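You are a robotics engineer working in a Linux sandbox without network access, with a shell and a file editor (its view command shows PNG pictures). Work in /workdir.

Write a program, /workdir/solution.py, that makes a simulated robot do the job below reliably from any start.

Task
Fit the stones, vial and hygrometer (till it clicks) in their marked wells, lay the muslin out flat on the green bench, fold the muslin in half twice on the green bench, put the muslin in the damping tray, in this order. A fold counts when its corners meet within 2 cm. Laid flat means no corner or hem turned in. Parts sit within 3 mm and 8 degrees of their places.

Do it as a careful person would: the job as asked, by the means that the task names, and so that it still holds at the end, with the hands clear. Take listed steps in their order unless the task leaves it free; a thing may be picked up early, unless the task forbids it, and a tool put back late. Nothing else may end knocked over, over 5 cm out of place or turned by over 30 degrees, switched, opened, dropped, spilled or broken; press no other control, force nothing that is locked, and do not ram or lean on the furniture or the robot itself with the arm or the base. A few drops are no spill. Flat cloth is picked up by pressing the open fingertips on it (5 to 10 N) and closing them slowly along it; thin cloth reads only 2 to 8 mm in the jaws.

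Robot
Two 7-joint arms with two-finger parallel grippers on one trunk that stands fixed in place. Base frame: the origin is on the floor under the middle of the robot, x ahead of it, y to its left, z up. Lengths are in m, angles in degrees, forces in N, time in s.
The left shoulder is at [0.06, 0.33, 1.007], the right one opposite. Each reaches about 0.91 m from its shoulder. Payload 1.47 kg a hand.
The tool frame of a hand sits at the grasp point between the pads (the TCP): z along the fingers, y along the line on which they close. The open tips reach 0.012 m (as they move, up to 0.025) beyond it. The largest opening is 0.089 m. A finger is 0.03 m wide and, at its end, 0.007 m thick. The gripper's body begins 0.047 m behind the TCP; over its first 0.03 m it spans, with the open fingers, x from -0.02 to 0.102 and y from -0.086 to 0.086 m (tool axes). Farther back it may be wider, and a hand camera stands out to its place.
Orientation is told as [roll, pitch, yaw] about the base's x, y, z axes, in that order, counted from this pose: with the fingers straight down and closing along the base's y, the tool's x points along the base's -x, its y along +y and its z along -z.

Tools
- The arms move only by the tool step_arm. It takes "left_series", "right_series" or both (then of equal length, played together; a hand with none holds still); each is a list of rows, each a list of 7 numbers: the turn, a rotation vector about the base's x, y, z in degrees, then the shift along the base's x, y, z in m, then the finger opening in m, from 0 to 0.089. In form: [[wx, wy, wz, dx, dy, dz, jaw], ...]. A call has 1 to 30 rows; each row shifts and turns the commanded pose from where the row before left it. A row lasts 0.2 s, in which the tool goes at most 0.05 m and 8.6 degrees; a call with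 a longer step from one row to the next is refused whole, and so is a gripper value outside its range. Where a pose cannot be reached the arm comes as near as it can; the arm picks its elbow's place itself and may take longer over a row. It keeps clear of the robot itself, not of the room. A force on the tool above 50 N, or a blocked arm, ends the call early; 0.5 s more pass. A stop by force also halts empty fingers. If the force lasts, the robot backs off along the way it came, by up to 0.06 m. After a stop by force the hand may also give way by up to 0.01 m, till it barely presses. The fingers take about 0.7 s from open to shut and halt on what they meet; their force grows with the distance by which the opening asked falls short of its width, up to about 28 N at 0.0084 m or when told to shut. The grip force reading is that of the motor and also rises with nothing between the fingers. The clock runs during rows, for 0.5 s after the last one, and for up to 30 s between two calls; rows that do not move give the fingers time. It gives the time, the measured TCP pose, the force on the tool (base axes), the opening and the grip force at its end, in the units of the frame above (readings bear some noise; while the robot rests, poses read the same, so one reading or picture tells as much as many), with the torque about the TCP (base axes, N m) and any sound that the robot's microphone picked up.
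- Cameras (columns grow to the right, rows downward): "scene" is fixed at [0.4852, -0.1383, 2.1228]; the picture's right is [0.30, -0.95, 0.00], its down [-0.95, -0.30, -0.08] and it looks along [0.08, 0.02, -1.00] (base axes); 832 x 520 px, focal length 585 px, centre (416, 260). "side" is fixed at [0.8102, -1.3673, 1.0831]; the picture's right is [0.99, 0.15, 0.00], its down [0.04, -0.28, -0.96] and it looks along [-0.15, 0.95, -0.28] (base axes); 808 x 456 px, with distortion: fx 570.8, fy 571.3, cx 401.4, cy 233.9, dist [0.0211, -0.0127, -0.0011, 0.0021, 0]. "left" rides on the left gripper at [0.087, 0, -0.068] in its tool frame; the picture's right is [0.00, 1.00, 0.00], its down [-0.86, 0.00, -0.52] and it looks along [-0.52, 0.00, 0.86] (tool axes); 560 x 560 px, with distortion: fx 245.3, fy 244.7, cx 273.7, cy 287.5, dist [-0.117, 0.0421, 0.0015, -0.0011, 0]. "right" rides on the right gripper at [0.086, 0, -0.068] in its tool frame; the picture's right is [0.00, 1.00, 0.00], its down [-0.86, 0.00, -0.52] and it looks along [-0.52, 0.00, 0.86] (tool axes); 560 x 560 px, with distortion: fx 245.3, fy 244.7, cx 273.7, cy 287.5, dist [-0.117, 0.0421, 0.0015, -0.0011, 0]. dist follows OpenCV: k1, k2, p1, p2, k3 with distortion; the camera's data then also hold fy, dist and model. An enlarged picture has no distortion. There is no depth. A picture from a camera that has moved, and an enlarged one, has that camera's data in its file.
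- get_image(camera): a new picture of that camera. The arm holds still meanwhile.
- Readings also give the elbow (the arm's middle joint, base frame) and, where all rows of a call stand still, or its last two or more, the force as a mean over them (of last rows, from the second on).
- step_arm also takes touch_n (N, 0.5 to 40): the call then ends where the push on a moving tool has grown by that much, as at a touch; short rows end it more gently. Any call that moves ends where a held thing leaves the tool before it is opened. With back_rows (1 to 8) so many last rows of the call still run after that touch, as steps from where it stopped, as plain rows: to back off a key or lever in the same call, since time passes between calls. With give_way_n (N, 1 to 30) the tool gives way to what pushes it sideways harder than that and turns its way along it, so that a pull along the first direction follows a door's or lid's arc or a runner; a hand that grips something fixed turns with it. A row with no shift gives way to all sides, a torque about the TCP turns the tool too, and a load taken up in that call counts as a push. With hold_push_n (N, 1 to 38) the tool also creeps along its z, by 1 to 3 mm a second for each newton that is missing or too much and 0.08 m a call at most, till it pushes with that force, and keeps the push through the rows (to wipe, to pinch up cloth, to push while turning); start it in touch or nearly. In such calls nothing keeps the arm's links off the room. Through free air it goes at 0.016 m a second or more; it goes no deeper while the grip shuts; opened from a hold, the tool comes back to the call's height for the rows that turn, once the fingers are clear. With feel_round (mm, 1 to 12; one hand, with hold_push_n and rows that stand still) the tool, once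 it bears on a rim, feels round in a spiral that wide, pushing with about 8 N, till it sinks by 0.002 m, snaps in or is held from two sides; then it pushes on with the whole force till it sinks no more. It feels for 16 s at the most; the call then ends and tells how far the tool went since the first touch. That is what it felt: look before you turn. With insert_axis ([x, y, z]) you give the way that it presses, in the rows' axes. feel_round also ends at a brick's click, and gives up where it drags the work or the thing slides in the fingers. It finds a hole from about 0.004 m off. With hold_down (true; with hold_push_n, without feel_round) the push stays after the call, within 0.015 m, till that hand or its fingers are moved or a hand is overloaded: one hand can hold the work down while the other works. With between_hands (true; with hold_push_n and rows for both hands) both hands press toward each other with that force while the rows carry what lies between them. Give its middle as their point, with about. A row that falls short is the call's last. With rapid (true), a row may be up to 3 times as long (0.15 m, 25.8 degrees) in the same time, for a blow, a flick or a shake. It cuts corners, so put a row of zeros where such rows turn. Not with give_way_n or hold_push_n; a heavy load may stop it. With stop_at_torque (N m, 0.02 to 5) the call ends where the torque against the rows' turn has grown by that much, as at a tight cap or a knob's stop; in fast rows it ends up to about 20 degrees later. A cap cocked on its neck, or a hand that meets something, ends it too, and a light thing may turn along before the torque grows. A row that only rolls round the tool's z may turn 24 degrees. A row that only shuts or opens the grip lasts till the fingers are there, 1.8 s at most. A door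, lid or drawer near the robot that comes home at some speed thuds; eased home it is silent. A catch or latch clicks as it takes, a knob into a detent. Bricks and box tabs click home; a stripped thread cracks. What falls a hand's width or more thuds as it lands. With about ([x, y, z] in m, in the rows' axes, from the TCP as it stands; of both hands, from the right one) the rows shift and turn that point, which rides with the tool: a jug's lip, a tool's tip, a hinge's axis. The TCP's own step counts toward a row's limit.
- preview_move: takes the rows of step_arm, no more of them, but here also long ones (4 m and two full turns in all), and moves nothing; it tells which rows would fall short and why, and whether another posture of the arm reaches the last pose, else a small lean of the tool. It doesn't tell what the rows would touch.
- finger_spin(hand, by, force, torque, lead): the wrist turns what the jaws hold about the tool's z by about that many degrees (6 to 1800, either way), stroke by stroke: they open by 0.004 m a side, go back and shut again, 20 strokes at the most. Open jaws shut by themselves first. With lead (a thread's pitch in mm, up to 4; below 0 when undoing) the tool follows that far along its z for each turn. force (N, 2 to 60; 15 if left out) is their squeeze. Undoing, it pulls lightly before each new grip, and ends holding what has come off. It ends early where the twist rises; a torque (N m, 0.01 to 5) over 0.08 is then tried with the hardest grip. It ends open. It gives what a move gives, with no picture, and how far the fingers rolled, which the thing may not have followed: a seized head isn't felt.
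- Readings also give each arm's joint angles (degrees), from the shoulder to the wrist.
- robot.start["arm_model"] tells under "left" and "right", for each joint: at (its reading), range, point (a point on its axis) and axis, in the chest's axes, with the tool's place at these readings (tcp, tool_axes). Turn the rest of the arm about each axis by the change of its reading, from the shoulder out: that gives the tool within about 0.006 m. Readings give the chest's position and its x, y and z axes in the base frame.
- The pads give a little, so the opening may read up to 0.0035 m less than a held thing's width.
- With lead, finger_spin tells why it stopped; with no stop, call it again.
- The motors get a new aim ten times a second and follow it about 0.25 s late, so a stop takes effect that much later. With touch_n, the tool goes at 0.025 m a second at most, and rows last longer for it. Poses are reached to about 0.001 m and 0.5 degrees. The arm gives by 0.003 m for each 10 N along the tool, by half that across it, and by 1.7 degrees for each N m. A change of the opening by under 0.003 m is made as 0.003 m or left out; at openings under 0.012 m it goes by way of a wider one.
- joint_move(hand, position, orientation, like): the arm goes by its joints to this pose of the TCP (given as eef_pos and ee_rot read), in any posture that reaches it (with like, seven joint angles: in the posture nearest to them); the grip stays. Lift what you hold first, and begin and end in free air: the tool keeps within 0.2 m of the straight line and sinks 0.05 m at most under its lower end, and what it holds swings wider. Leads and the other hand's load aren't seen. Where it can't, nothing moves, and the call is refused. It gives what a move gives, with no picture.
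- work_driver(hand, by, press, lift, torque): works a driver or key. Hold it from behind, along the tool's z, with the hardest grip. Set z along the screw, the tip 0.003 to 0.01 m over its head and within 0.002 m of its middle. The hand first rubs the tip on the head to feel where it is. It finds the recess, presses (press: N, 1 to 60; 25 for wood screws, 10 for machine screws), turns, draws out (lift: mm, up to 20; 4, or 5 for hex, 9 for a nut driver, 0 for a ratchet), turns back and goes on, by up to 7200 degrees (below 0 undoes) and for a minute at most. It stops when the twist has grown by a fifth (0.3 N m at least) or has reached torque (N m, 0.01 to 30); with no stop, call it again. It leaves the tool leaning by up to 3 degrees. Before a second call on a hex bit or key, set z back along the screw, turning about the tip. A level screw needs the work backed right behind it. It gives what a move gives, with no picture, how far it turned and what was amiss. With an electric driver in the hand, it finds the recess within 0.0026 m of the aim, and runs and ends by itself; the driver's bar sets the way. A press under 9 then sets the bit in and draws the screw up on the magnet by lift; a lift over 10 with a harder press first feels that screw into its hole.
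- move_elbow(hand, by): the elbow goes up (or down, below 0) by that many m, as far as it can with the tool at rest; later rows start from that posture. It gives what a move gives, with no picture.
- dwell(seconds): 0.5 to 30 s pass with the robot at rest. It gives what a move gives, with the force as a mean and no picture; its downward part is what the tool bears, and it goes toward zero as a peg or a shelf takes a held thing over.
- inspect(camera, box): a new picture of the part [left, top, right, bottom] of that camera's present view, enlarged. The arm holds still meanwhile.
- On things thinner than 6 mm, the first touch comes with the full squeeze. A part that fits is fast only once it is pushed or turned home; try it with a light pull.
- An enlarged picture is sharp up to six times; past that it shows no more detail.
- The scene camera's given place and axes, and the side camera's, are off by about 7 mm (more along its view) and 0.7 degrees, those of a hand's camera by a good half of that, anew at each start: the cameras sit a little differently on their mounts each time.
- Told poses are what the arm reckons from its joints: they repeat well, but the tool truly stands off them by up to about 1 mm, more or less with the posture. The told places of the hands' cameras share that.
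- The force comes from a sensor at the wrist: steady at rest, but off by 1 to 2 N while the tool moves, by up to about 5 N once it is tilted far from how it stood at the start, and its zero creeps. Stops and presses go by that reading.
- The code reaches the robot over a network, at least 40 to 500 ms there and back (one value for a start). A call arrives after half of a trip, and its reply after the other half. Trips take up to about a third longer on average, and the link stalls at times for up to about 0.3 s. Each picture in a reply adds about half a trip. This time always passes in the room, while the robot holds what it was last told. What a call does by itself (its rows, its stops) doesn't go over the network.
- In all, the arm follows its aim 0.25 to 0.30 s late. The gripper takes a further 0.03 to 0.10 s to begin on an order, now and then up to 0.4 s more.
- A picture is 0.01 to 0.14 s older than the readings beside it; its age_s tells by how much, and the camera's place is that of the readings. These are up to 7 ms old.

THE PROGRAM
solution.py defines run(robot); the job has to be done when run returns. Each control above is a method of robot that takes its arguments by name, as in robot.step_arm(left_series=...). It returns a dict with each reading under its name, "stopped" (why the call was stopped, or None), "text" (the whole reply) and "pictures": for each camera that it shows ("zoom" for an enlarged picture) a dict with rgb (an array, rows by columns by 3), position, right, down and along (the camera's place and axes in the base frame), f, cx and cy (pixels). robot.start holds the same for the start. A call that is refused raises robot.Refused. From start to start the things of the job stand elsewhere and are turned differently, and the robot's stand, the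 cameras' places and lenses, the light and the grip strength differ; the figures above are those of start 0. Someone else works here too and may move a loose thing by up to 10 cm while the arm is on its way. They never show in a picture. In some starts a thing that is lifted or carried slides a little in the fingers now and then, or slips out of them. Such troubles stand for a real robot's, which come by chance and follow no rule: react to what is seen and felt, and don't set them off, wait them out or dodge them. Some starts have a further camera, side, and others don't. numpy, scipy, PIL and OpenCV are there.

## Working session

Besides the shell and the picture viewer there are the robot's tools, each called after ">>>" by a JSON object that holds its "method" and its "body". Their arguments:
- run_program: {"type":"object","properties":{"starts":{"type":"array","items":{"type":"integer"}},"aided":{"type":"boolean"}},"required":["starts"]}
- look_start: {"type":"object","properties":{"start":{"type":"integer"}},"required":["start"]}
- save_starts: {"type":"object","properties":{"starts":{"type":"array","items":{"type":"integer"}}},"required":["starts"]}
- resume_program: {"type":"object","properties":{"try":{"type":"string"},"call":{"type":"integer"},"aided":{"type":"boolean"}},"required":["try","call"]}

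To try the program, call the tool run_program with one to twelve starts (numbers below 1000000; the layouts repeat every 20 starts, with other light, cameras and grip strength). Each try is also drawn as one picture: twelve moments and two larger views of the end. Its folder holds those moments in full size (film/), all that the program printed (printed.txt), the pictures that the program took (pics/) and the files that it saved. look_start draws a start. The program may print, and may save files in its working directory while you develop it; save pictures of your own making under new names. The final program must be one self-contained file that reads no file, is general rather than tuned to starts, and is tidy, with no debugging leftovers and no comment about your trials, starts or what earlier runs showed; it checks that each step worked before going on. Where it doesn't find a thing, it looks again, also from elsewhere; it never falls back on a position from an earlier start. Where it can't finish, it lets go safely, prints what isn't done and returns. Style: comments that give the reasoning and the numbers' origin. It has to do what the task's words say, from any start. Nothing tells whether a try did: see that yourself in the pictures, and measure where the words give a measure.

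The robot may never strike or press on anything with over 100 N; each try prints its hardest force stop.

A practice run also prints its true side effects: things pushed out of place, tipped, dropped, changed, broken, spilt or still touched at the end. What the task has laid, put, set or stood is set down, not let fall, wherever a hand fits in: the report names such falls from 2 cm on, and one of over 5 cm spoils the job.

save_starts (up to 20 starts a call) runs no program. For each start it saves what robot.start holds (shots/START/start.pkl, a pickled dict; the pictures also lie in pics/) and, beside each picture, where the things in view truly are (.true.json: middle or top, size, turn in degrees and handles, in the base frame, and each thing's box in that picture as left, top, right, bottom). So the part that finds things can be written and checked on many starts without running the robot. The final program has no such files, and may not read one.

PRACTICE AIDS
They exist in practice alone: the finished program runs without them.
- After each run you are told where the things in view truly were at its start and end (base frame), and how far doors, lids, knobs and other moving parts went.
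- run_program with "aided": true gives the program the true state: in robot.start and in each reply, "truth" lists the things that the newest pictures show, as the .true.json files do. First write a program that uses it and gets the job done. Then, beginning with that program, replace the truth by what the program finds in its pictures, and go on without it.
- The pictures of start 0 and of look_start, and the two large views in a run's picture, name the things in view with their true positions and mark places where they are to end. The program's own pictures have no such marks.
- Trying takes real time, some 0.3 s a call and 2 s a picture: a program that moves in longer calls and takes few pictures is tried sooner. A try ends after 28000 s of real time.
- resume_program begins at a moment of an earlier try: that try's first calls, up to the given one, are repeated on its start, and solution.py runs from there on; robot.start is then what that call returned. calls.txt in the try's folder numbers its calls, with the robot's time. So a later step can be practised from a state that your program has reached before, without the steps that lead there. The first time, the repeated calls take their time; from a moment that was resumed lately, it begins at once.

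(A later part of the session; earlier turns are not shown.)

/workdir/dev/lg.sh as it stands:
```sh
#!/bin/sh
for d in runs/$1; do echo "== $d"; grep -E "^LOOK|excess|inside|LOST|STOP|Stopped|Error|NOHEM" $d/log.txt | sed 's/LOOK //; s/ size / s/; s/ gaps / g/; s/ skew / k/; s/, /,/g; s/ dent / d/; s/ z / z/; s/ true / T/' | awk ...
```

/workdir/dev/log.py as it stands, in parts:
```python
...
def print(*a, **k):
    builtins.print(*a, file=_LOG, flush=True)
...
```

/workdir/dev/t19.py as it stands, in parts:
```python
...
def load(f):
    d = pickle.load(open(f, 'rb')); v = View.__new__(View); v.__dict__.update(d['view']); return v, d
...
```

```bash
cd /workdir; cat src/b_eyes.py src/e_bench.py; cat dev/z4.py
```

```text
# ---------------------------------------------------------------- cameras

CAMERA_IN_TOOL = np.array([0.087, 0, -0.068])
CAMERA_AXES = np.array([[0, 1, 0], [-0.855, 0, -0.519], [-0.519, 0, 0.855]])     # right, down, along


class View:
    """A hand camera's picture with its place. `mount` corrects the told place: a shift and a
    rotation vector, both in the tool's axes. `white` is the bench's tint in this camera."""

    def __init__(self, picture, tool, mount, white):
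        self.picture, self.tool, self.white, self.rgb = picture, tool, white, picture['rgb']
        tool_axes = tool.axes
        self.at = np.array(picture['position'], float) + tool_axes @ mount[:3]
        told = np.array([picture['right'], picture['down'], picture['along']], float)
        self.axes = told @ Rotation.from_rotvec(tool_axes @ mount[3:6]).as_matrix().T
        self.focal = np.array([picture['f'], picture.get('fy') or picture['f']])
        self.centre = np.array([picture['cx'], picture['cy']]) - 0.5    # array indices are pixel middles
        self.dist = np.zeros(5) if picture.get('dist') is None else np.array(picture['dist'], float)

    def mounted(self, mount):
        return View(self.picture, self.tool, mount, self.white)

    def pixel(self, points):
        c = (np.asarray(points, float) - self.at) @ self.axes.T
        x, y = np.moveaxis(np.clip(c[..., :2] / np.maximum(c[..., 2:], 1e-4), -3, 3), -1, 0)
        k1, k2, p1, p2, k3 = self.dist
        r = x * x + y * y
        g = 1 + r * (k1 + r * (k2 + r * k3))
        return self.centre + self.focal * np.stack([x * g + 2 * p1 * x * y + p2 * (r + 2 * x * x),
                                                    y * g + p1 * (r + 2 * y * y) + 2 * p2 * x * y], -1)

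    def holds(self, pixels, margin=1):
        size = np.array(self.rgb.shape[1::-1])
        return np.all((pixels >= margin) & (pixels <= size - 1 - margin), -1)

    def hit(self, pixels, z):
        """Where the pixels' rays meet the level plane at height z."""
        seen = ((np.asarray(pixels, float) - self.centre) / self.focal).reshape(-1, 1, 2)
        ideal = cv2.undistortPointsIter(seen, np.eye(3), self.dist, None, None, (cv2.TERM_CRITERIA_COUNT, 20, 0))
        rays = at_height(ideal.reshape(np.shape(pixels)), 1.0) @ self.axes
        return self.at[:2] + rays[..., :2] * (z - self.at[2]) / rays[..., 2:]

    def cast(self, points, z):
        """Where points in space appear on the level plane at height z."""
        rays = np.asarray(points, float) - self.at
        return self.at[:2] + rays[..., :2] * (z - self.at[2]) / rays[..., 2:]


class Map:
    """A square of the bench as seen from straight above: columns along x, rows along y."""

    def __init__(self, centre, half, cell):
        self.origin, self.cell = np.asarray(centre, float)[:2] - half, cell
        self.size = int(round(2 * half / cell))
        steps = np.arange(self.size)
        self.places = self.xy(np.stack(np.meshgrid(steps, steps), -1))

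    def xy(self, cells):
        return self.origin + np.asarray(cells, float) * self.cell

    def cells(self, xy):
        return (np.asarray(xy, float) - self.origin) / self.cell

    def draw(self, view, z):
        """The view laid on the plane at height z, and where it has anything to show."""
        pixels = view.pixel(at_height(self.places, z)).astype(np.float32)
        return cv2.remap(view.rgb, pixels[..., 0], pixels[..., 1], cv2.INTER_LINEAR), view.holds(pixels)

    def tints(self, view, z, blur=1.0, shade=1.0):
        """How much warmer and yellower than the bench each place looks, and where that can be
        told: inside the picture, and at most `shade` darker than the bench (the fingers are black)."""
        image, shown = self.draw(view, z)
        warm, yellow, light = tints(image, blur)
        return warm - view.white[0], yellow - view.white[1], shown & (light > view.white[2] - shade)

    def region(self, polygon):
        mask = np.zeros((self.size, self.size), np.uint8)
        return cv2.fillPoly(mask, [np.round(self.cells(polygon) * 16).astype(np.int32)], 1, shift=4) > 0

    def outlines(self, mask):
        """Outer outlines of the mask's blobs, the largest first."""
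        found = cv2.findContours(mask.astype(np.uint8), cv2.RETR_EXTERNAL, cv2.CHAIN_APPROX_NONE)[0]
        return [self.xy(c[:, 0]) for c in sorted(found, key=cv2.contourArea, reverse=True)]


def sample(image, pixels):
    return ndimage.map_coordinates(image, [pixels[..., 1], pixels[..., 0]], order=1, mode='nearest')


def tints(rgb, blur):
    """Logarithms of red over green, of green over blue, and of the brightest of the three. The
    two ratios stay the same in light and shadow; a colour cast only adds a constant to them."""
    red, green, blue = np.moveaxis(np.log(cv2.GaussianBlur(rgb.astype(np.float32), (0, 0), blur) + 4), -1, 0)
    return red - green, green - blue, np.maximum(np.maximum(red, green), blue)


def area(outline):
    return abs(np.sum(cross(outline, np.roll(outline, -1, 0)))) / 2


def hull(points):
    return cv2.convexHull(np.asarray(points, np.float32))[:, 0].astype(float)


def depth_in(polygon, xy):
    """Distance from the polygon's outline: above zero inside it."""
    return cv2.pointPolygonTest(np.asarray(polygon, np.float32), (float(xy[0]), float(xy[1])), True)


class Eyes:
    """The two hand cameras. Only they are used: no arm hides their view, and their mounts can be measured."""

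    def __init__(self, arms):
        self.arms, self.mount, self.white, self.lens = arms, {hand: np.zeros(6) for hand in HANDS}, {}, {}

    def look(self, hand, box=None):
        robot = self.arms.robot
        reply = robot.get_image(camera=hand) if box is None else robot.inspect(camera=hand, box=list(box))
        self.truth = reply.get('truth')  #DEV
        picture = reply['pictures'][hand if box is None else 'zoom']
        if hand not in self.white:
            # Under any colour cast the bench is the one large thing with green above red and blue.
            warm, yellow, light = tints(picture['rgb'], 1.5)
            green = (warm < -0.07) & (yellow > 0.02) & (light > np.log(50))
            if green.mean() < 0.03:
                raise Failed('the green bench is not in view')
            self.white[hand] = [np.median(values[green]) for values in (warm, yellow, light)]
            self.lens[hand] = picture
        return View(picture, self.arms.pose(hand), self.mount[hand], self.white[hand])

    def zoom(self, hand, point, half):
        """An enlarged picture of what lies within `half` of the point."""
        tool = self.arms.pose(hand)
        told = dict(self.lens[hand], position=tool.p + tool.axes @ CAMERA_IN_TOOL)
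        told.update(zip(('right', 'down', 'along'), CAMERA_AXES @ tool.axes.T))
        view = View(told, tool, self.mount[hand], None)
        size = len(view.rgb)
        reach = np.clip(view.focal[0] * half / ((point - view.at) @ view.axes[2]), size / 12, size / 2)
        middle = np.clip(view.pixel(point), reach, size - reach)
        return self.look(hand, [int(v) for v in (*middle - reach, *middle + reach)])

    def pose_to_see(self, hand, camera, target, yaw=None):
        """Pose with the camera at a place, looking 12 degrees off the fingers' direction at the
        target, which then lies in the middle of what the gripper leaves free of the picture."""
        camera = np.asarray(camera, float)
        yaw = azimuth(hand, camera) + 180 if yaw is None else yaw
        sight, wanted = np.array([-np.sin(np.radians(12)), 0, np.cos(np.radians(12))]), unit(target - camera)
        lean = optimize.least_squares(lambda v: Pose(camera, yaw, v).axes @ sight - wanted, [0.1, 0.1]).x
        pose = Pose(camera, yaw, lean, OPEN)
        return leaned(hand, pose.but(p=camera - pose.axes @ CAMERA_IN_TOOL))

    def mount_by_fingers(self, hand, views):
        """Shifts the camera till the fully open fingers' known outline lies on their dark image."""
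        view = views[0].mounted(np.zeros(6))
        axes = view.tool.axes
        grey = ndimage.gaussian_filter(np.mean([v.rgb[..., 1] for v in views], 0), 1.0)
        points, normals = [], []
        for side in (-1, 1):
            y = side * self.arms.width(hand) / 2
            edge = view.tool.p + np.array([[0.015, y + side * 0.006, 0.012], [0.015, y, 0.012],
                                           [-0.015, y, 0.012], [-0.015, y, -0.008]]) @ axes.T
            for a, b, count in zip(edge, edge[1:], (6, 10, 10)):
                points += [a + t * (b - a) for t in np.linspace(0.2, 0.8, count)]
                normals += [side * left_of(unit(view.pixel(b) - view.pixel(a)))] * count
        points, normals = np.array(points), np.array(normals)

        def cost(shift):
            pixels = view.pixel(points - (shift @ axes.T)[..., None, :])
            near_out, near_in, far_out, far_in = (sample(grey, pixels + k * normals) for k in (1, -1, 3, -3))
            return -np.mean(np.clip((near_out - near_in) / (far_out + far_in + 10), -0.3, 0.3), -1)

        steps = np.linspace(-0.012, 0.012, 25)
        grid = np.stack(np.meshgrid(steps, steps, steps), -1).reshape(-1, 3)
        start = grid[np.argmin(cost(grid))]
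        simplex = np.vstack([start, start + 0.0005 * np.eye(3)])
        best = optimize.minimize(cost, start, method='Nelder-Mead', options=dict(initial_simplex=simplex, xatol=2e-5))
        self.mount[hand] = np.r_[best.x, 0, 0, 0]
        print('fingers', hand, (best.x * 1e3).round(1), round(-best.fun, 2))  #DEV


# ---------------------------------------------------------------- the workplace

class Workplace:
    """What all steps share: the arms, the cameras, and where the bench and the tray are."""

    def __init__(self, robot):
        self.arms = Arms(robot)
        self.eyes = Eyes(self.arms)
        self.bench = self.tray = None

    def survey(self):
        """Each camera looks down on its half of the bench from three places."""
        arms, eyes = self.arms, self.eyes
        views = {hand: [eyes.look(hand)] for hand in HANDS}
        arms.go({hand: arms.cmd[hand].but(xy=SHOULDER[hand][:2] + [0.38, 0], z=1.1, jaw=OPEN) for hand in HANDS})
        for x, y, turn in ((0.42, 0.36, 110), (0.58, 0.33, 180)):
            goals = {}
            for hand, side in zip(HANDS, (1, -1)):
                target = np.array([x, side * y, BENCH_Z])
                goals[hand] = eyes.pose_to_see(hand, target + [0, 0, 0.55], target, 180 + side * (turn - 180))
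            arms.go(goals)
            for hand in HANDS:
                views[hand].append(eyes.look(hand))
        plan = Map((0.65, -0.15), 0.9, 0.004)
        green = np.zeros((plan.size, plan.size), bool)
        for hand in HANDS:
            eyes.mount_by_fingers(hand, views[hand])
            views[hand] = [view.mounted(eyes.mount[hand]) for view in views[hand]]
            for view in views[hand]:
                warm, yellow, shown = plan.tints(view, BENCH_Z)
                green |= shown & (abs(warm) < 0.09) & (abs(yellow) < 0.12)
        green = cv2.morphologyEx(green.astype(np.uint8), cv2.MORPH_OPEN, np.ones((7, 7), np.uint8))
        self.bench = hull(plan.outlines(green)[0])
        cv2.imwrite('bench.png', np.hstack([cv2.polylines(plan.draw(v, BENCH_Z)[0], [plan.cells(self.bench).astype(np.int32)], True, (255, 0, 0)) for h in HANDS for v in views[h][1:]])[..., ::-1])  #DEV
        self.tray = next(filter(None, map(spot_tray, views['right'][::-1] + views['left'][::-1])), None)
        if self.tray is None:
            raise Failed('the tray was not found')

    def view_from(self, hand, camera, target, yaw=None):
        """Takes the camera there, well above everything on the bench, and looks."""
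        out, now = at_height(unit(camera[:2] - SHOULDER[hand][:2]), 0), self.arms.cmd[hand]
        for aside in np.arange(0, 0.1, 0.01):
            # The elbow is at its stop when the wrist comes within 0.15 m of the shoulder.
            pose = self.eyes.pose_to_see(hand, camera + aside * out, target, yaw)
            if spare_reach(hand, pose) < 0.47:
                break
        self.arms.go({hand: [now.but(z=max(now.z, min(pose.z, 0.88))), pose]})
        return self.eyes.look(hand)

    def track_tray(self, view):
        """Updates the tray's place from the view. Returns whether it shows the tray."""
        tray = self.tray.fitted(view)
        if tray is None:
            tray = spot_tray(view)
            tray = tray and tray.fitted(view)
        self.tray = tray or self.tray
        return tray is not None

    def tray_views(self):
        """Views of the tray and what lies round it, from one side after another."""
        for u, v, height in ((0, 0.08, 0.3), (0, -0.12, 0.32), (0.1, 0.1, 0.48), (-0.1, -0.1, 0.48)):
            target = np.array([*self.tray.xy([u, v]), STRIP_Z])
            yaw = self.arms.wrist_yaw('right', target, self.tray.yaw)
            view = self.view_from('right', target + [0, 0, height], target, yaw)
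            if self.track_tray(view):
                yield view

    def see_tray(self):
        view = next(self.tray_views(), None)
        if view is None:
            raise Failed('the tray was not found')
        return view

    def calibrate(self):
        """The wells leave half a millimetre of play, so the right camera's mount is measured on
        the strip: from several heights, sides and yaws, which tell its shifts from its tilts."""
        hand = 'right'
        for _ in range(3):
            views, trays = [], []
            middle = np.array([*self.tray.xy([0, 0.12]), STRIP_Z])
            yaw = self.arms.wrist_yaw(hand, middle, self.tray.yaw)
            spin = 1 if yaw - azimuth(hand, middle) < 180 else -1
            for u, v, height, turn in ((0, 0, 0.32, 150), (0, 0, 0.2, 90), (0.08, 0.03, 0.2, 0), (-0.08, 0.03, 0.2, 0)):
                target = middle + [*np.array([u, v]) @ self.tray.frame, 0]
                view = self.view_from(hand, target + [0, 0, height], target, yaw + spin * turn)
                tray = spot_tray(view)
                tray = tray and tray.fitted(view, free_height=True)
                if tray:
                    views.append(view)
                    trays.append(tray)
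            if len(views) >= 3:
                mount, tray, misfit = mount_by_tray(views, trays, self.eyes.mount[hand])
                print('mount', len(views), (mount[:3] * 1e3).round(1), np.degrees(mount[3:]).round(2), round(misfit * 1e3, 2), tray.centre.round(4), round(tray.yaw, 1))  #DEV
                if misfit < 0.0008:
                    self.eyes.mount[hand], self.tray = mount, tray
                    return
            self.see_tray()
        raise Failed('the wells could not be measured')

def run(robot):
    import traceback
    try:
        place, handler = resumed(robot)
        arms = place.arms; folder = Folder(handler); strip = handler.look(); rel(place, 'strip')
        hanging = folder.take_strip(strip); touch = BENCH_Z + hanging; cmd = arms.cmd
        ahead = np.array([-1.0, 0]); B = BENCH_Z
        V = [('base', 0.39, [(0.33, touch + 0.01, 0), (0.15, touch - 0.02, 0), (0.035, B + 0.05, 25), (0, B + 0.034, 25)]),
             ('lean45', 0.45, [(0.29, touch + 0.01, 0), (0.15, touch - 0.02, 0), (0.05, B + 0.06, 45), (0, B + 0.048, 45)]),
             ('steep+drag', 0.39, [(0.33, touch + 0.01, 0), (0.25, touch - 0.02, 0), (0.13, B + 0.05, 25), (0.1, B + 0.034, 25), (0, B + 0.034, 25)]),
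             ('lean45 drag', 0.45, [(0.29, touch + 0.01, 0), (0.21, touch - 0.02, 0), (0.1, B + 0.06, 45), (0.07, B + 0.046, 45), (0, B + 0.046, 45)]),
             ('base', 0.39, [(0.33, touch + 0.01, 0), (0.15, touch - 0.02, 0), (0.035, B + 0.05, 25), (0, B + 0.034, 25)])]
        for k, (tag, x, way) in enumerate(V):
            turn = wrap(90 - heading(cmd['left'].xy - cmd['right'].xy))
            ok = folder.drape(turn, np.array([x, handler.middle]), ahead, way, touch + 0.045)
            rel(place, tag); joints(arms); snap(place, 'left', tag, [130, 130, 430, 430])
            if not ok: return
            for p in handler.holding:
                p.lean = np.array(p.lean) @ toward(np.array([turn, turn + 90]))
            if k < len(V) - 1:
                handler.carry([{p.hand: cmd[p.hand].but(xy=cmd[p.hand].xy + [0.12, 0], z=touch + 0.03, lean=p.lean) for p in handler.holding}], step=0.03)
        for pinch in handler.holding:
            pinch.draw, pinch.way = True, pinch.way * np.sign(pinch.way_now(cmd[pinch.hand]) @ ahead)
        handler.let_go(); rel(place, 'let go')
        handler.expected = np.array([0.48, handler.middle]); handler.look()
    except Exception:
        print(traceback.format_exc())
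```

```bash
cd /workdir; dev/lg.sh '039*' 230 | cut -c1-420 | head -230
```

```text
== runs/039_start324
1  t216 a0.16 0.15 | 2 one t245 a0.26 0.25 | 3 one t275 a0.31 0.3 | 4 rough< t309 a0.30 0.29 | 5 rough> t346 a0.47 0.46 | 6 rough< t383 a0.79 0.76 s[366,216,308,330] g[16,22,19,0] k[8,3,90,90] d42 z4 T[137,299,320,327,367,382]
7 quart> t422 a0.95 0.92 s[299,344,337,359] g[13,11,1,8] k[90,11,3,1] d16 z9 T[312,322,331,351,457,473]
8 flip< t455 a0.77 0.74 s[275,278,336,319] g[14,5,8,3] k[29,5,1,7] d6 z3 T[197,207,298,334,362,387]
9 wfl wfr t482 a0.77 0.74 s[273,275,334,321] g[15,8,5,3] k[35,2,3,4] d6 z3 T[191,207,299,335,363,384]
10 hem> t520 a0.97 0.94 s[315,338,333,366] g[6,4,3,10] k[4,4,0,0] d12 z3 T[321,328,335,352,460,484]
11 wnl t537 a0.97 0.95 s[318,337,332,365] g[6,4,2,9] k[4,4,0,2] d12 z3 T[321,326,333,354,459,484]
12 hem< t575 a0.85 0.84 s[325,290,306,337] g[1,3,13,4] k[2,57,1,5] d24 z1 T[267,294,319,336,420,441]
   NOHEM True False
13 flip> t608 a0.74 0.72 s[256,274,342,312] g[5,14,4,6] k[7,14,19,1] d7 z5 T[187,190,285,334,349,373]
14 wnl wnr t636 a0.74 0.71 s[260,269,339,317] g[1,15,5,3] k[3,15,14,0] d6 z6 T[187,188,293,335,360,371]
15 hem< t672 a0.99 0.96 s[338,330,347,344] g[1,7,4,0] k[2,4,5,3] d7 z2 T[332,337,338,344,473,483]
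16 Pnl Pnr Pfr Pfl t738 a0.99 0.95 s[339,329,347,342] g[0,1,2,3] k[0,3,8,4] d4 z3 T[328,335,344,345,475,482]
17 fold1 t781 a0.52 0.49 s[180,177,337,337] g[0,4,1,1] k[3,1,3,0] d2 z6 T[2,6,335,336,338,339]
   excess [[4.0,6.0],[1.0,6.0]] slack 0.03
18 fold2 t830 a0.30 0.29 s[178,194,186,195] g[11,5,24,11] k[22,5,76,8] d8 z5 T[9,26,31,34,38,65]
   excess [[13.0,9.0],[28.0,19.0]] slack 0.03
19 tray t876 a0.21 0.23 s[201,133,201,151] g[34,6,32,3] k[90,1,90,90] d20 z10 T[18,18,27,35,48,62]
   inside 0.01
   excess [[36.0,25.0],[-32.0,-25.0]] slack 0.03
20  t878 a0.21 0.23 | 21 one t911 a0.41 0.39 | 22 rough< t945 a0.57 0.55 | 23 rough> t980 a0.60 0.58 s[381,156,197,359] g[65,0,1,7] k[90,31,90,90] d48 z1 T[41,244,260,270,296,343]
24 hem< t1021 a0.92 0.89 s[305,338,363,305] g[5,2,15,10] k[11,3,11,4] d12 z15 T[264,305,317,355,434,442]
25 flip> t1054 a0.75 0.72 s[254,255,357,338] g[5,2,2,14] k[1,8,1,27] d5 z6 T[169,176,319,345,364,384]
26 wnl wnr t1084 a0.75 0.73 s[250,255,352,345] g[0,5,0,4] k[9,9,12,6] d4 z5 T[175,175,325,350,372,388]
27 hem< t1122 a1.02 0.98 s[336,338,355,353] g[0,6,4,12] k[2,5,4,38] d2 z1 T[320,331,342,351,462,488]
28 wnl t1140 a1.02 0.98 s[336,338,355,353] g[0,6,4,12] k[2,3,4,39] d3 z1 T[321,332,342,351,463,488]
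29 hem> t1179 a0.90 0.88 s[318,318,334,328] g[2,6,0,1] k[1,12,21,2] d5 z9 T[300,313,320,334,430,465]
   NOHEM True False
30 hem< t1217 a0.90 0.87 s[319,321,322,332] g[1,3,0,0] k[3,9,10,9] d6 z5 T[301,307,317,318,425,454]
Stopped: the muslin would not lie flat. Not done: lay the muslin out flat; fold it twice; put it in the tray.
== runs/039_start325
1  t299 a0.20 0.19 | 2 one t328 a0.38 0.37 | 3 rough> t365 a0.48 0.45 | 4 rough> t405 a0.45 0.43 | 5 rough> t444 a0.38 0.35 | 6 rough< t485 a0.59 0.57 | 7 quart> t526 a0.91 0.89 s[313,320,335,341] g[28,11,0,11] k[90,7,2,7] d21 z2 
8  t553 a0.92 0.9 s[318,327,335,342] g[28,9,8,7] k[90,9,7,9] d16 z1 T[283,295,301,329,401,451]
   NOHEM True False
9 flip< t587 a0.74 0.71 s[261,273,330,320] g[21,4,3,15] k[44,3,3,22] d3 z10 T[197,199,239,327,342,344]
10 wfl wfr t615 a0.73 0.71 s[257,272,328,324] g[20,0,0,18] k[90,3,2,22] d2 z10 T[197,198,240,328,342,345]
11 hem> t652 a0.95 0.92 s[325,317,337,354] g[8,1,0,15] k[4,8,9,5] d13 z21 T[313,328,333,340,460,469]
12 wnl t668 a0.94 0.93 s[324,317,337,351] g[8,1,0,3] k[6,8,8,11] d13 z11 T[325,328,332,349,460,483]
   NOHEM True False
13 flip< t702 a0.72 0.7 s[248,273,329,326] g[5,28,5,23] k[1,90,3,90] d11 z3 T[121,188,290,298,309,369]
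14 wfl wfr t729 a0.72 0.7 s[246,272,332,327] g[0,24,6,24] k[2,90,4,90] d13 z4 T[116,187,291,301,312,367]
15 hem> t767 a0.97 0.95 s[328,337,334,351] g[4,14,1,2] k[1,8,7,4] d9 z14 T[312,326,347,350,462,482]
16 wfr t783 a0.99 0.97 s[334,326,347,353] g[3,6,2,3] k[3,8,3,5] d3 z5 T[326,328,349,353,477,482]
17 Pnr Pfr Pfl Pnl t852 a1.00 0.98 s[334,331,350,351] g[0,0,1,0] k[5,2,0,0] d3 z9 T[330,334,353,356,484,488]
18 fold1 t892 a0.51 0.51 s[173,181,335,340] g[0,3,3,3] k[3,3,2,6] d2 z7 T[4,11,327,331,336,340]
   excess [[-3.0,4.0],[4.0,9.0]] slack 0.03
19 fold2 t946 a0.26 0.26 s[169,175,175,183] g[10,3,5,3] k[25,1,13,3] d1 z12 T[2,14,14,14,16,17]
   excess [[3.0,-1.0],[10.0,7.0]] slack 0.03
20 tray t989 a0.24 0.25 s[160,171,179,163] g[9,3,5,2] k[31,7,0,0] d2 z18 T[2,10,11,12,13,15]
   inside 0.007
   excess [[-5.0,2.0],[6.0,-13.0]] slack 0.03
== runs/039_start326
1  t236 a0.18 0.18 | 2 one t262 a0.22 0.22 | 3 rough< t300 a0.39 0.38 | 4 rough< t333 a0.46 0.46 | 5 rough< t366 a0.44 0.44 | 6 rough< t402 a0.43 0.44 | 7 rough< t433 a0.47 0.46 | 8 one t461 a0.32 0.32 | 9 rough> t496 a0.43 0.42 |
11 flip> t562 a0.71 0.68 s[245,239,354,339] g[4,15,10,8] k[3,27,31,7] d6 z12 T[144,158,304,338,350,380]
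12 wnl wnr t590 a0.69 0.66 s[241,235,345,342] g[0,17,10,4] k[4,21,32,8] d8 z11 T[146,157,299,332,348,380]
13 hem< t626 a1.00 0.98 s[333,334,356,349] g[13,1,12,1] k[38,5,24,6] d3 z1 T[319,321,330,339,437,488]
14 wnr t642 a1.00 0.97 s[331,336,352,350] g[11,3,12,2] k[35,3,23,5] d2 z1 T[319,322,331,336,438,487]
15 wfl t658 a1.00 0.97 s[334,334,352,351] g[12,2,9,2] k[36,6,19,7] d2 z2 T[320,321,335,336,441,487]
16 wfl t673 a1.01 0.98 s[334,334,352,352] g[12,1,10,2] k[36,7,23,6] d2 z2 T[321,321,336,336,441,487]
17 flip> t703 a0.75 0.72 s[251,259,353,338] g[3,2,5,13] k[5,13,4,33] d4 z10 T[166,186,288,337,337,378]
18 wnl wnr t732 a0.75 0.73 s[248,259,348,343] g[0,5,6,5] k[13,16,1,4] d4 z16 T[173,183,293,340,346,379]
19 hem< t768 a0.98 0.95 s[316,343,351,343] g[0,5,6,12] k[6,28,6,36] d6 z13 T[305,324,337,337,433,487]
20 wnl t785 a0.99 0.96 s[323,342,345,351] g[0,6,5,7] k[8,28,8,17] d4 z15 T[312,325,338,338,442,486]
21 wfr t799 a0.99 0.96 s[325,340,346,351] g[0,1,3,7] k[8,1,5,15] d2 z14 T[320,326,338,346,454,486]
22 Pnr Pfr Pfl Pnl t864 a1.00 0.98 s[329,337,348,352] g[2,2,1,6] k[1,2,10,6] d2 z14 T[326,329,339,350,463,488]
23 fold1 t907 a0.52 0.5 s[167,170,355,360] g[0,4,1,0] k[6,1,9,6] d2 z16 T[19,27,327,337,347,357]
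   excess [[2.0,2.0],[5.0,7.0]] slack 0.03
24 fold2 t965 a0.34 0.34 s[140,216,233,235] g[11,0,8,60] k[90,4,29,90] d32 z14 T[20,92,136,145,209,221]
   excess [[-26.0,57.0],[51.0,58.0]] slack 0.03
25  t966 a0.34 0.34 | 26 one t992 a0.54 0.52 | 27 rough< t1028 a0.50 0.5 | 28 rough> t1062 a0.82 0.8 s[305,302,349,301] g[32,4,12,22] k[90,22,14,90] d24 z12 T[244,295,299,321,408,409]
   NOHEM False True
   NOHEM False False
   NOHEM False False
29 hem< t1099 a0.96 0.93 s[323,335,341,352] g[23,7,9,13] k[64,6,8,6] d9 z17 T[301,308,325,328,415,476]
Stopped: the muslin would not lie flat. Not done: lay the muslin out flat; fold it twice; put it in the tray.
== runs/039_start327
1  t208 a0.16 0.16 | 2  t216 a0.16 0.16 | 3 one t244 a0.51 0.49 | 4 rough< t278 a0.65 0.63 s[131,433,402,194] g[1,0,107,0] k[90,60,90,41] d90 z1 T[122,235,296,327,338,474]
5 hem> t318 a0.99 0.96 s[328,336,352,348] g[3,7,2,6] k[1,16,11,7] d4 z4 T[327,328,341,350,473,479]
6 Pnl Pnr Pfr Pfl t376 a1.01 0.99 s[335,333,349,354] g[0,2,2,1] k[2,14,11,3] d4 z3 T[327,335,354,354,484,486]
7 fold1 t419 a0.52 0.52 s[178,179,333,341] g[1,4,5,0] k[1,8,1,0] d1 z2 T[2,5,332,333,336,337]
   excess [[2.0,2.0],[3.0,10.0]] slack 0.03
8 fold2 t479 a0.27 0.26 s[169,177,178,183] g[1,2,6,1] k[4,0,12,5] d1 z4 T[4,9,9,11,19,19]
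   excess [[4.0,2.0],[11.0,7.0]] slack 0.03
9 tray t520 a0.24 0.26 s[161,172,178,167] g[4,2,5,4] k[5,2,3,0] d2 z11 T[1,4,10,11,12,13]
   inside 0.012
   excess [[-5.0,2.0],[6.0,-10.0]] slack 0.03
== runs/039_start328
1  t228 a0.18 0.18 | 2 one t259 a0.32 0.32 | 3 rough> t298 a0.46 0.45 |    STOP 303.6 the arm fell short
   STOP 305.4 the arm fell short
   STOP 308.0 the arm fell short
4  t318 a0.46 0.45 | 5 rough< t355 a0.41 0.4 | 6 rough> t390 a0.53 0.51 | 7 rough> t429 a0.41 0.39 | 8 rough> t465 a0.33 0.32 | 9 rough> t505 a0.33 0.31 | 10  t514 a0.33 0.31 | 11  t543 a0.38 0.36 | 12 rough> t583 a0.33 0.31 | 13 
16 hem< t738 a0.83 0.81 s[281,290,357,320] g[2,4,16,6] k[3,3,39,2] d14 z3 T[235,237,328,341,409,410]
17 flip> t772 a0.63 0.6 s[216,217,354,331] g[6,9,4,16] k[4,34,7,26] d4 z18 T[135,174,310,340,344,373]
18 wnl wnr t794 a0.65 0.62 s[214,223,353,345] g[1,13,6,3] k[3,37,27,7] d3 z17 T[132,181,312,344,354,370]
19 hem< t832 a0.94 0.91 s[323,325,346,335] g[11,7,6,0] k[1,3,3,2] d6 z13 T[297,315,315,343,432,464]
20 wnr t848 a0.93 0.91 s[320,326,331,346] g[9,7,6,0] k[1,1,2,0] d4 z13 T[293,312,316,342,429,462]
21 hem> t889 a0.95 0.93 s[345,295,348,356] g[19,2,9,8] k[9,10,7,35] d9 z1 T[260,324,335,348,413,481]
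22 wnr t906 a0.95 0.93 s[347,293,355,349] g[12,3,9,8] k[8,13,7,37] d8 z1 T[259,333,340,344,412,486]
23 wnr t923 a0.95 0.92 s[344,294,356,348] g[12,3,9,8] k[9,13,8,38] d8 z1 T[259,331,339,345,412,485]
24 wnl t939 a0.96 0.94 s[344,302,353,353] g[10,3,4,15] k[6,8,7,53] d7 z1 T[261,332,340,348,420,483]
25 flip< t976 a0.75 0.72 s[240,264,354,349] g[15,0,7,24] k[45,10,4,23] d5 z10 T[160,186,287,345,350,375]
26 wfl wfr t1004 a0.74 0.71 s[238,259,350,352] g[16,0,2,27] k[46,11,2,90] d6 z11 T[158,186,287,343,350,376]
Stopped: the muslin would not lie flat. Not done: lay the muslin out flat; fold it twice; put it in the tray.
== runs/039_start329
1  t223 a0.20 0.2 | 2 one t254 a0.36 0.35 | 3 rough> t289 a0.59 0.56 | 4 hem> t327 a0.62 0.6 s[221,210,341,347] g[15,15,3,17] k[1,3,18,41] d10 z1 T[54,119,315,336,340,343]
5 hem< t365 a0.86 0.83 s[308,289,377,312] g[6,15,30,21] k[1,0,90,16] d13 z10 T[207,268,275,305,367,379]
6 flip> t399 a0.65 0.63 s[235,205,340,358] g[10,3,1,9] k[1,4,12,1] d5 z11 T[128,171,274,307,353,374]
7 wnr wnl t428 a0.65 0.62 s[230,207,347,350] g[1,4,5,3] k[8,0,12,7] d5 z11 T[131,172,278,312,354,376]
8 hem< t467 a1.01 0.97 s[340,335,358,349] g[1,12,18,4] k[4,5,37,4] d8 z20 T[313,313,317,355,447,471]
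9 wfl t483 a1.01 0.98 s[340,333,358,348] g[1,12,5,4] k[1,2,10,4] d9 z20 T[317,323,327,355,464,471]
10 wfr t498 a1.01 0.97 s[337,334,360,346] g[2,1,6,4] k[2,7,17,3] d4 z20 T[323,328,334,355,463,485]
11 Pnl Pnr Pfr Pfl t565 a1.02 1.0 s[337,332,358,351] g[0,0,2,2] k[2,10,2,1] d2 z19 T[327,332,342,354,470,488]
12 fold1 t608 a0.52 0.5 s[170,168,357,363] g[0,3,5,0] k[3,4,7,6] d2 z20 T[13,26,341,344,357,361]
   excess [[5.0,4.0],[2.0,10.0]] slack 0.03
13 fold2 t657 a0.27 0.26 s[170,172,182,183] g[1,3,2,1] k[2,0,1,6] d1 z14 T[2,13,14,53,53,54]
   excess [[4.0,5.0],[7.0,6.0]] slack 0.03
14 tray t698 a0.25 0.26 s[161,172,166,184] g[4,5,2,6] k[4,13,0,2] d1 z23 T[2,9,11,15,16,17]
   inside -0.0
   excess [[-5.0,-10.0],[6.0,8.0]] slack 0.03
== runs/039_start330
1  t271 a0.17 0.17 | 2 one t303 a0.44 0.42 | 3 one t336 a0.44 0.42 | 4 rough> t377 a0.41 0.39 | 5 rough> t419 a0.40 0.39 | 6 rough< t464 a0.63 0.61 s[240,307,235,349] g[27,3,26,9] k[26,90,4,5] d25 z13 T[125,267,318,321,326,393]
7 quart> t508 a0.98 0.95 s[325,337,345,347] g[2,16,0,4] k[5,14,2,3] d8 z3 T[324,328,343,345,469,479]
8 wfr t527 a0.98 0.95 s[326,335,348,346] g[3,14,0,4] k[4,16,5,4] d7 z3 T[322,328,345,347,471,479]
9 hem< t570 a0.95 0.93 s[325,341,334,334] g[0,12,2,2] k[1,90,5,2] d15 z1 T[307,324,336,347,461,469]
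10 wfr t587 a0.93 0.9 s[333,325,337,327] g[0,17,6,2] k[2,90,4,1] d13 z2 T[304,309,332,348,451,462]
11 quart> t636 a0.94 0.92 s[330,335,338,330] g[2,5,31,1] k[2,9,90,12] d15 z1 T[286,293,326,333,407,464]
12 wfl t655 a0.95 0.93 s[330,337,338,330] g[2,5,35,0] k[1,10,90,11] d18 z1 T[289,293,326,333,410,463]
   STOP 671.4 stopped in row 1 (left hand): the held thing left the tool; the commanded pose is now the measured one
13  t685 a0.93 0.91 s[332,333,332,336] g[3,6,39,20] k[1,9,90,11] d25 z1 T[281,294,296,333,414,436]
14 flip< t725 a0.68 0.64 s[243,226,353,333] g[1,6,3,31] k[4,4,3,90] d9 z8 T[153,192,216,311,333,344]
15 wfl wfr t758 a0.68 0.66 s[238,229,358,328] g[1,1,4,29] k[1,10,14,90] d8 z7 T[153,197,215,310,341,352]
16 hem> t800 a1.00 0.97 s[330,336,349,357] g[2,7,0,19] k[2,12,2,44] d6 z6 T[327,331,331,347,458,486]
17 wnl t820 a1.00 0.97 s[329,332,355,355] g[2,8,1,17] k[5,12,8,37] d3 z6 T[319,331,333,343,455,483]
18 wfr t838 a1.00 0.97 s[330,331,355,352] g[2,8,1,16] k[5,13,6,37] d4 z6 T[319,331,334,341,454,483]
19 wnl t857 a1.00 0.97 s[330,330,355,355] g[3,7,1,15] k[1,10,6,33] d3 z6 T[319,332,333,344,458,482]
20 flip< t896 a0.74 0.71 s[254,249,343,344] g[14,4,15,6] k[32,0,37,1] d9 z11 T[150,172,303,333,337,381]
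21 wfl wfr t927 a0.74 0.72 s[252,246,351,344] g[19,0,8,2] k[30,4,1,2] d4 z17 T[166,171,304,342,346,380]
22 hem> t972 a1.01 0.97 s[332,337,351,357] g[3,5,10,2] k[6,7,34,0] d2 z7 T[321,336,337,349,465,485]
23 wfl t990 a1.01 0.96 s[333,337,353,354] g[4,5,4,3] k[4,6,5,2] d2 z15 T[327,336,339,349,471,485]
24 Pnl Pnr Pfr Pfl t1063 a1.01 0.98 s[333,336,356,351] g[4,1,2,1] k[3,4,2,7] d2 z15 T[327,337,343,352,474,487]
25 fold1 t1110 a0.52 0.52 s[167,171,358,354] g[0,0,6,0] k[1,3,8,2] d2 z16 T[4,18,343,346,353,356]
   excess [[2.0,5.0],[5.0,1.0]] slack 0.03
26 fold2 t1163 a0.27 0.26 s[167,178,182,182] g[1,3,8,2] k[1,2,13,0] d1 z4 T[4,8,11,29,30,33]
   excess [[2.0,5.0],[13.0,6.0]] slack 0.03
   STOP 1191.4 the arm fell short
   LOST the arm fell short [0.0027]
   STOP 1192.8 the arm fell short
27  t1213 a0.22 0.26 | 28 one t1247 a0.24 0.24 | 29 one t1279 a0.26 0.25 | Stopped: the muslin would not lie flat. Not done: lay the muslin out flat; fold it twice; put it in the tray.
== runs/039_start331
1  t299 a0.22 0.22 | 2 one t327 a0.32 0.31 | 3 rough> t364 a0.43 0.41 | 4 rough< t403 a0.64 0.62 s[324,200,320,247] g[22,10,0,11] k[20,6,39,90] d24 z1 T[121,274,283,294,329,378]
5 quart> t448 a0.94 0.93 s[296,346,338,358] g[4,16,6,8] k[3,16,13,3] d9 z10 T[302,321,330,345,445,472]
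6 wfr t464 a0.94 0.92 s[341,297,337,359] g[4,9,6,8] k[3,3,15,4] d8 z9 T[301,325,329,348,445,476]
7 wfr t479 a0.95 0.92 s[338,305,336,358] g[5,8,6,7] k[4,10,15,2] d10 z10 T[303,326,327,348,447,475]
   STOP 492.7 stopped in row 1 (left hand): the held thing left the tool; the commanded pose is now the measured one
8  t505 a0.92 0.9 s[282,346,336,355] g[0,11,7,12] k[0,7,14,11] d8 z3 T[291,322,333,341,438,470]
   NOHEM True False
9 flip< t540 a0.67 0.65 s[248,275,301,298] g[0,2,7,14] k[12,0,1,33] d3 z23 T[154,197,269,273,296,345]
10 wfl wfr t566 a0.67 0.66 s[248,276,297,302] g[0,9,2,17] k[10,7,8,27] d12 z16 T[146,199,274,320,339,345]
11  t591 a0.66 0.64 s[246,269,297,301] g[0,8,5,18] k[5,7,1,27] d6 z10 T[139,188,276,311,324,346]
12 hem> t628 a0.97 0.95 s[322,334,347,345] g[7,5,1,13] k[6,6,4,6] d9 z3 T[329,330,332,337,456,483]
13 wnl t644 a0.97 0.95 s[325,333,345,349] g[5,5,1,12] k[6,5,4,12] d5 z3 T[329,330,336,337,459,483]
14 flip< t679 a0.72 0.7 s[254,264,310,341] g[3,5,9,2] k[15,4,4,1] d8 z17 T[180,205,283,336,363,364]
15 wfl wfr t706 a0.72 0.7 s[247,263,338,319] g[3,1,4,4] k[12,6,2,1] d7 z18 T[180,203,288,335,363,366]
16 hem> t745 a0.96 0.95 s[336,324,345,339] g[11,12,0,3] k[5,15,17,5] d14 z9 T[315,324,335,339,445,483]
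17 wfr t761 a0.96 0.94 s[332,323,346,345] g[10,9,0,3] k[8,16,18,5] d13 z9 T[315,325,336,342,448,484]
18 wnr t779 a0.98 0.96 s[332,331,343,348] g[14,3,0,3] k[5,12,17,0] d8 z8 T[318,327,327,348,450,483]
19 flip< t815 a0.74 0.71 s[264,267,324,332] g[4,11,3,21] k[6,9,1,37] d5 z15 T[172,188,300,329,348,375]
20 wfr wfl t835 a0.73 0.71 s[256,264,327,334] g[2,9,2,25] k[2,14,2,30] d8 z9 T[168,184,307,327,352,372]
21 hem> t873 a0.98 0.95 s[329,336,335,355] g[4,5,4,4] k[2,3,2,0] d4 z3 T[317,326,331,349,451,484]
22  t898 a0.97 0.94 s[332,333,330,355] g[2,7,5,7] k[1,8,3,9] d5 z3 T[307,332,334,347,448,484]
23 hem< t935 a0.98 0.95 s[335,326,337,359] g[3,16,5,3] k[1,20,2,5] d5 z6 T[300,324,334,353,443,482]
24 wfr t950 a0.98 0.95 s[333,330,338,359] g[2,14,4,3] k[2,12,0,7] d7 z6 T[305,328,334,353,450,482]
25 flip> t982 a0.74 0.71 s[267,266,339,315] g[16,4,8,6] k[8,15,11,3] d12 z18 T[170,217,305,333,368,377]
26 wnl wnr t1013 a0.73 0.71 s[260,257,322,340] g[16,2,7,1] k[32,10,10,6] d15 z15 T[166,216,316,331,373,376]
Stopped: the muslin would not lie flat. Not done: lay the muslin out flat; fold it twice; put it in the tray.
== runs/039_start332
   STOP 199.2 stopped in row 7 (right hand): the held thing left the tool; the commanded pose is now the measured one
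LOST hygrometer
1  t252 a0.19 0.18 | 2 one t283 a0.39 0.37 | 3 rough< t322 a0.53 0.5 | 4 rough< t357 a0.58 0.55 | 5 hem< t399 a0.62 0.6 s[361,163,195,400] g[4,88,32,0] k[71,90,90,90] d75 z20 T[126,215,251,293,313,371]
6 quart> t441 a0.91 0.9 s[338,310,337,333] g[3,23,7,10] k[2,48,9,1] d13 z5 T[264,303,324,329,409,451]
7  t468 a0.91 0.88 s[314,334,328,338] g[0,21,11,9] k[2,43,19,5] d12 z4 T[279,298,323,330,420,448]
8 quart> t513 a0.88 0.86 s[336,300,315,344] g[3,6,17,22] k[2,3,23,30] d13 z3 T[267,298,303,330,418,426]
9 flip< t551 a0.51 0.49 | 10 rough> t588 a0.47 0.45 | 11 rough< t628 a0.49 0.47 | 12 rough> t669 a0.42 0.41 | 13 one t703 a0.32 0.32 | 14 rough< t741 a0.43 0.41 | 15 rough> t783 a0.88 0.84 s[312,333,319,329] g[13,16,19,10] k[15,9,
16 flip< t819 a0.60 0.58 s[229,264,284,286] g[0,3,14,12] k[9,5,19,21] d14 z3 T[177,179,262,281,304,344]
17 wfl wfr t839 a0.61 0.59 s[234,256,284,300] g[5,0,9,8] k[5,15,9,15] d15 z2 T[176,180,263,290,300,355]
   NOHEM False False
   NOHEM False False
18 hem> t882 a0.45 0.44 | 19 rough> t923 a0.49 0.48 | 20 rough< t961 a0.41 0.41 | 21 one t990 a0.32 0.31 | 22  t1001 a0.31 0.31 | 23 rough> t1040 a0.29 0.27 | 24  t1051 a0.29 0.27 | 25 one t1083 a0.23 0.22 | 26 rough> t1122 a0.26 
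== runs/039_start333
1  t253 a0.16 0.16 | 2  t260 a0.16 0.16 | 3 one t292 a0.40 0.38 | 4 rough< t333 a0.39 0.38 | 5 rough> t373 a0.46 0.46 | 6 rough< t419 a0.85 0.82 s[353,256,295,391] g[19,11,29,0] k[4,1,3,90] d44 z6 T[189,304,333,356,364,451]
7 flip> t457 a0.84 0.81 s[275,341,410,279] g[54,0,1,11] k[90,90,7,2] d52 z8 T[181,308,328,329,350,467]
8 wnl wnr t489 a0.84 0.82 s[279,338,424,266] g[60,0,0,13] k[90,90,5,7] d50 z4 T[182,308,328,332,351,468]
9 hem< t530 a0.98 0.96 s[310,341,349,355] g[0,2,8,2] k[3,3,7,6] d3 z3 T[313,333,346,353,475,477]
10 wfl t548 a0.98 0.96 s[311,337,348,356] g[0,2,8,3] k[3,3,6,6] d3 z3 T[313,330,345,353,474,475]
11 hem> t592 a1.00 0.98 s[329,333,351,357] g[3,6,1,2] k[5,6,1,5] d4 z3 T[330,336,348,353,483,485]
12 Pnl Pnr Pfr Pfl t666 a1.00 0.98 s[326,335,355,351] g[2,3,2,0] k[0,4,3,3] d5 z3 T[335,337,345,354,485,485]
13 fold1 t712 a0.51 0.51 s[167,169,357,355] g[2,1,4,0] k[2,2,3,7] d2 z2 T[1,3,351,352,354,355]
   excess [[1.0,4.0],[3.0,2.0]] slack 0.03
   STOP 730.5 stopped in row 1 (right hand): the held thing left the tool; the commanded pose is now the measured one
14 fold2 t740 a0.49 0.48 s[166,168,325,356] g[0,7,10,0] k[2,2,4,1] d7 z2 T[1,8,346,347,353,354]
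15  t743 a0.48 0.48 | 16 one t775 a0.41 0.4 | 17 rough< t816 a0.40 0.39 | 18 rough< t856 a0.42 0.4 | 19 rough< t896 a0.39 0.37 | 20 one t930 a0.24 0.23 | 21 rough< t970 a0.36 0.35 | 22 rough< t1009 a0.57 0.55 | 23 rough> t1048 a0.
29 hem< t1294 a0.77 0.75 s[263,352,369,267] g[1,38,42,9] k[90,90,90,7] d46 z9 T[203,283,289,325,328,442]
Stopped: the muslin would not lie flat. Not done: lay the muslin out flat; fold it twice; put it in the tray.
== runs/039_start334
1  t202 a0.20 0.2 | 2 one t232 a0.35 0.35 | 3 rough> t265 a0.47 0.46 | 4 rough< t303 a0.80 0.78 s[349,263,304,360] g[26,28,34,0] k[10,14,90,77] d57 z10 T[206,305,305,326,346,450]
5 hem> t340 a0.92 0.9 s[322,333,323,344] g[26,14,2,10] k[55,2,1,20] d9 z21 T[274,287,327,344,434,434]
6 wnr t357 a0.94 0.92 s[324,332,333,345] g[16,15,2,9] k[6,2,1,19] d10 z19 T[300,308,327,344,435,467]
7 wnr t372 a0.95 0.93 s[324,329,345,344] g[22,15,2,10] k[1,3,0,17] d13 z17 T[302,311,326,342,437,468]
8 wfr t386 a0.97 0.94 s[324,328,355,343] g[7,2,1,11] k[3,0,2,17] d4 z20 T[315,326,336,338,449,480]
9 Pnl Pnr Pfr Pfl t452 a0.99 0.97 s[328,328,354,347] g[1,1,1,3] k[2,4,6,4] d2 z19 T[327,332,340,350,468,485]
10 fold1 t492 a0.51 0.52 s[167,169,356,357] g[0,3,1,16] k[5,2,3,40] d2 z22 T[6,25,341,346,354,359]
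   excess [[1.0,3.0],[4.0,4.0]] slack 0.03
11 fold2 t552 a0.27 0.26 s[166,178,179,185] g[0,3,7,1] k[4,3,16,2] d1 z24 T[10,17,20,23,24,27]
   excess [[1.0,3.0],[12.0,9.0]] slack 0.03
12 tray t594 a0.25 0.26 s[160,169,168,188] g[9,4,3,5] k[23,2,1,3] d2 z33 T[10,12,17,26,27,29]
   inside 0.002
   excess [[-6.0,-8.0],[3.0,12.0]] slack 0.03
== runs/039_start335
1  t489 a0.18 0.18 | 2 one t516 a0.31 0.29 | 3  t526 a0.30 0.29 | 4 rough> t562 a0.48 0.45 | 5 rough< t597 a0.95 0.92 s[332,329,352,325] g[2,8,14,4] k[4,6,5,18] d7 z1 T[297,317,320,344,435,466]
6 wfl t614 a0.96 0.93 s[332,329,330,353] g[3,8,10,9] k[3,9,0,15] d9 z1 T[300,320,320,345,436,471]
7 wfl t631 a0.97 0.95 s[332,327,340,351] g[3,9,5,17] k[4,7,11,7] d5 z1 T[309,319,320,350,441,476]
8 wnl t648 a0.97 0.94 s[330,324,352,344] g[3,7,5,8] k[2,9,7,15] d5 z1 T[317,320,321,351,448,478]
9 Pnr Pfr Pfl Pnl t716 a1.00 0.98 s[329,336,350,353] g[0,0,4,3] k[2,8,1,6] d3 z1 T[334,334,349,353,482,487]
10 fold1 t752 a0.52 0.51 s[170,169,357,355] g[2,1,4,0] k[1,1,0,7] d2 z4 T[2,4,354,355,355,356]
   excess [[4.0,4.0],[4.0,2.0]] slack 0.03
11 fold2 t805 a0.27 0.27 s[169,177,182,183] g[2,9,3,3] k[0,20,1,1] d1 z2 T[5,5,7,9,10,12]
   excess [[3.0,6.0],[11.0,7.0]] slack 0.03
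12 tray t849 a0.25 0.26 s[161,171,171,180] g[6,4,3,6] k[15,1,1,3] d2 z9 T[2,3,4,5,6,7]
   inside 0.005
   excess [[-5.0,-6.0],[5.0,4.0]] slack 0.03
```

```bash
cd /workdir; awk '$1>1160 && $1<1200' runs/039_start330/joints.txt | cut -d'|' -f2 | paste <(awk '$1>1160 && $1<1200 {print $1}' runs/039_start330/joints.txt) -; grep -n "lag\|TEXT" runs/039_start330/log.txt | tail; echo; awk '$1>295 && $1<320' runs/039_start328/joints.txt; grep "lag\|TEXT" runs/039_start328/log.txt | head; python - <<'E'
import pickle
s=pickle.load(open('/workdir/shots/0/start.pkl','rb'))
for j in s['arm_model']['right']['joints'] if 'joints' in s['arm_model']['right'] else s['arm_model']['right']: print(j)
E
```

```text
1162.9	  [ 0.43 -0.01  1.15] y221 l[9. 8.] [34, 32, 18, 42, 169, -95, -175]
1168.3	  [ 0.34 -0.45  0.96] y187 l[12.  1.] [-111, 51, 120, 134, 132, -70, -156]
1173.3	  [ 0.4  -0.02  0.82] y140 l[3. 3.] [7, 43, 53, 101, 137, -54, -62]
1175.7	  [ 0.4  -0.02  0.77] y140 l[3. 3.] [10, 47, 49, 102, 133, -49, -59]
1177.6	  [ 0.4  -0.02  0.75] y140 l[3. 3.] [11, 47, 47, 102, 134, -48, -59]
1181.3	  [ 0.41 -0.01  0.75] y140 l[2. 3.] [13, 51, 47, 95, 133, -51, -61]
1182.5	  [ 0.41 -0.    0.78] y140 l[3. 3.] [12, 49, 50, 95, 135, -54, -62]
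1189.9	  [ 0.6  -0.4   0.81] y198 l[0. 0.] [-32, 69, 64, 62, 121, -79, -175]
1191.4	  [ 0.39 -0.62  0.78] y143 l[0. 0.] [-35, 86, 93, 58, 91, -94, -175]
1192.8	  [0.5  0.04 0.81] y198 l[0. 0.] [-35, 81, 90, 58, 97, -95, -175]
1193.9	  [ 0.61 -0.45  0.85] y198 l[ 1. -1.] [-35, 81, 90, 57, 97, -95, -176]
1195.5	  [ 0.61 -0.45  0.85] y198 l[ 1. -1.] [-35, 81, 90, 57, 97, -95, -176]
1198.9	  [ 0.4 -0.5  1. ] y180 l[0. 0.] [-86, 51, 104, 108, 131, -89, -153]
204:   lag 1195.5 [[-0.008, 0.023, 0.0]]
205:   lag 1198.9 [[-0.003, 0.001, -0.003], [-0.009, 0.024, -0.001]]
209:   TEXT ['left hand out of reach, approached as far as the arm can: row 10 (row 10: the arm is stretched; short by 0.006 m and 0.0 degrees)']
210:   lag 1230.6 [[-0.001, 0.003, -0.01]]
212:   lag 1234.6 [[-0.002, 0.003, -0.009]]
213:   lag 1241.6 [[-0.0, 0.002, -0.008]]
214:   lag 1243.2 [[-0.001, 0.002, -0.009]]
215:   lag 1247.3 [[0.001, 0.002, -0.008], [0.002, -0.001, 0.0]]
217:   lag 1252.9 [[-0.0, 0.002, -0.009], [0.001, -0.0, -0.0]]
219:   lag 1255.3 [[-0.0, 0.002, -0.008]]

298.4 [0.4 0.5 1. ] y180 l[0. 0.] [-30, -19, 3, 131, 1, 68, -27]  |  [ 0.44 -0.    1.13] y221 l[17. 14.] [10, -13, 27, 109, 8, 61, -6]
303.6 [0.54 0.07 0.82] y228 l[0. 0.] [-2, 20, 33, 106, -13, 58, 84]  |  [ 0.72 -0.05  0.82] y127 l[ 18. -24.] [28, 57, 10, 47, -39, 78, 95]
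305.4 [0.54 0.08 1.  ] y228 l[-0.  0.] [-7, 18, 39, 101, -12, 66, 83]  |  [ 0.72 -0.05  1.  ] y127 l[ 25. -21.] [20, 50, 27, 52, -53, 80, 99]
308.0 [0.54 0.07 0.82] y228 l[0. 0.] [-6, 19, 38, 102, -13, 64, 84]  |  [ 0.72 -0.05  0.82] y127 l[ 18. -24.] [9, 64, 62, 50, -82, 93, 104]
310.0 [0.54 0.08 1.  ] y228 l[-0.  0.] [-6, 16, 38, 96, -11, 71, 83]  |  [ 0.72 -0.05  1.  ] y127 l[ 25. -21.] [8, 58, 62, 52, -81, 92, 103]
314.5 [0.4 0.5 1. ] y180 l[0. 0.] [-30, -18, 3, 132, 1, 66, -28]  |  [ 0.48 -0.03  1.13] y216 l[24. 17.] [-49, 56, 120, 113, -66, 78, 42]
   TEXT ['heard: snap']
   TEXT ['left hand out of reach, approached as far as the arm can: row 18 (row 18: the arm would meet the other arm; short by 0.011 m and 1.0 degrees)']
   lag 303.6 [[-0.005, 0.01, 0.084], [0.001, -0.001, 0.082]]
   TEXT ['left hand out of reach, approached as far as the arm can: row 2 (row 2: the arm would meet the other arm; short by 0.013 m and 0.0 degrees)']
   lag 305.4 [[-0.0, -0.0, -0.046], [-0.0, -0.0, -0.033]]
   TEXT ['left hand out of reach, approached as far as the arm can: row 2 (row 2: the arm would meet the other arm; short by 0.016 m and 0.0 degrees)']
   lag 308.0 [[-0.003, 0.008, 0.125], [-0.0, -0.0, 0.115]]
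   TEXT ['left hand out of reach, approached as far as the arm can: row 2 (row 2: the arm would meet the other arm; short by 0.01 m and 0.0 degrees)', 'right hand out of reach, approached as far as the arm can: row 2 (row 2: the arm would meet the other arm; short by 0.012 m and 1.0 degrees)']
   lag 310.0 [[-0.0, -0.0, -0.01], [0.0, 0.0, -0.014]]
   lag 314.5 [[0.0, 0.0, -0.011], [0.0, 0.001, -0.014]]
at
range
point
axis
slides
tcp
tool_axes
```

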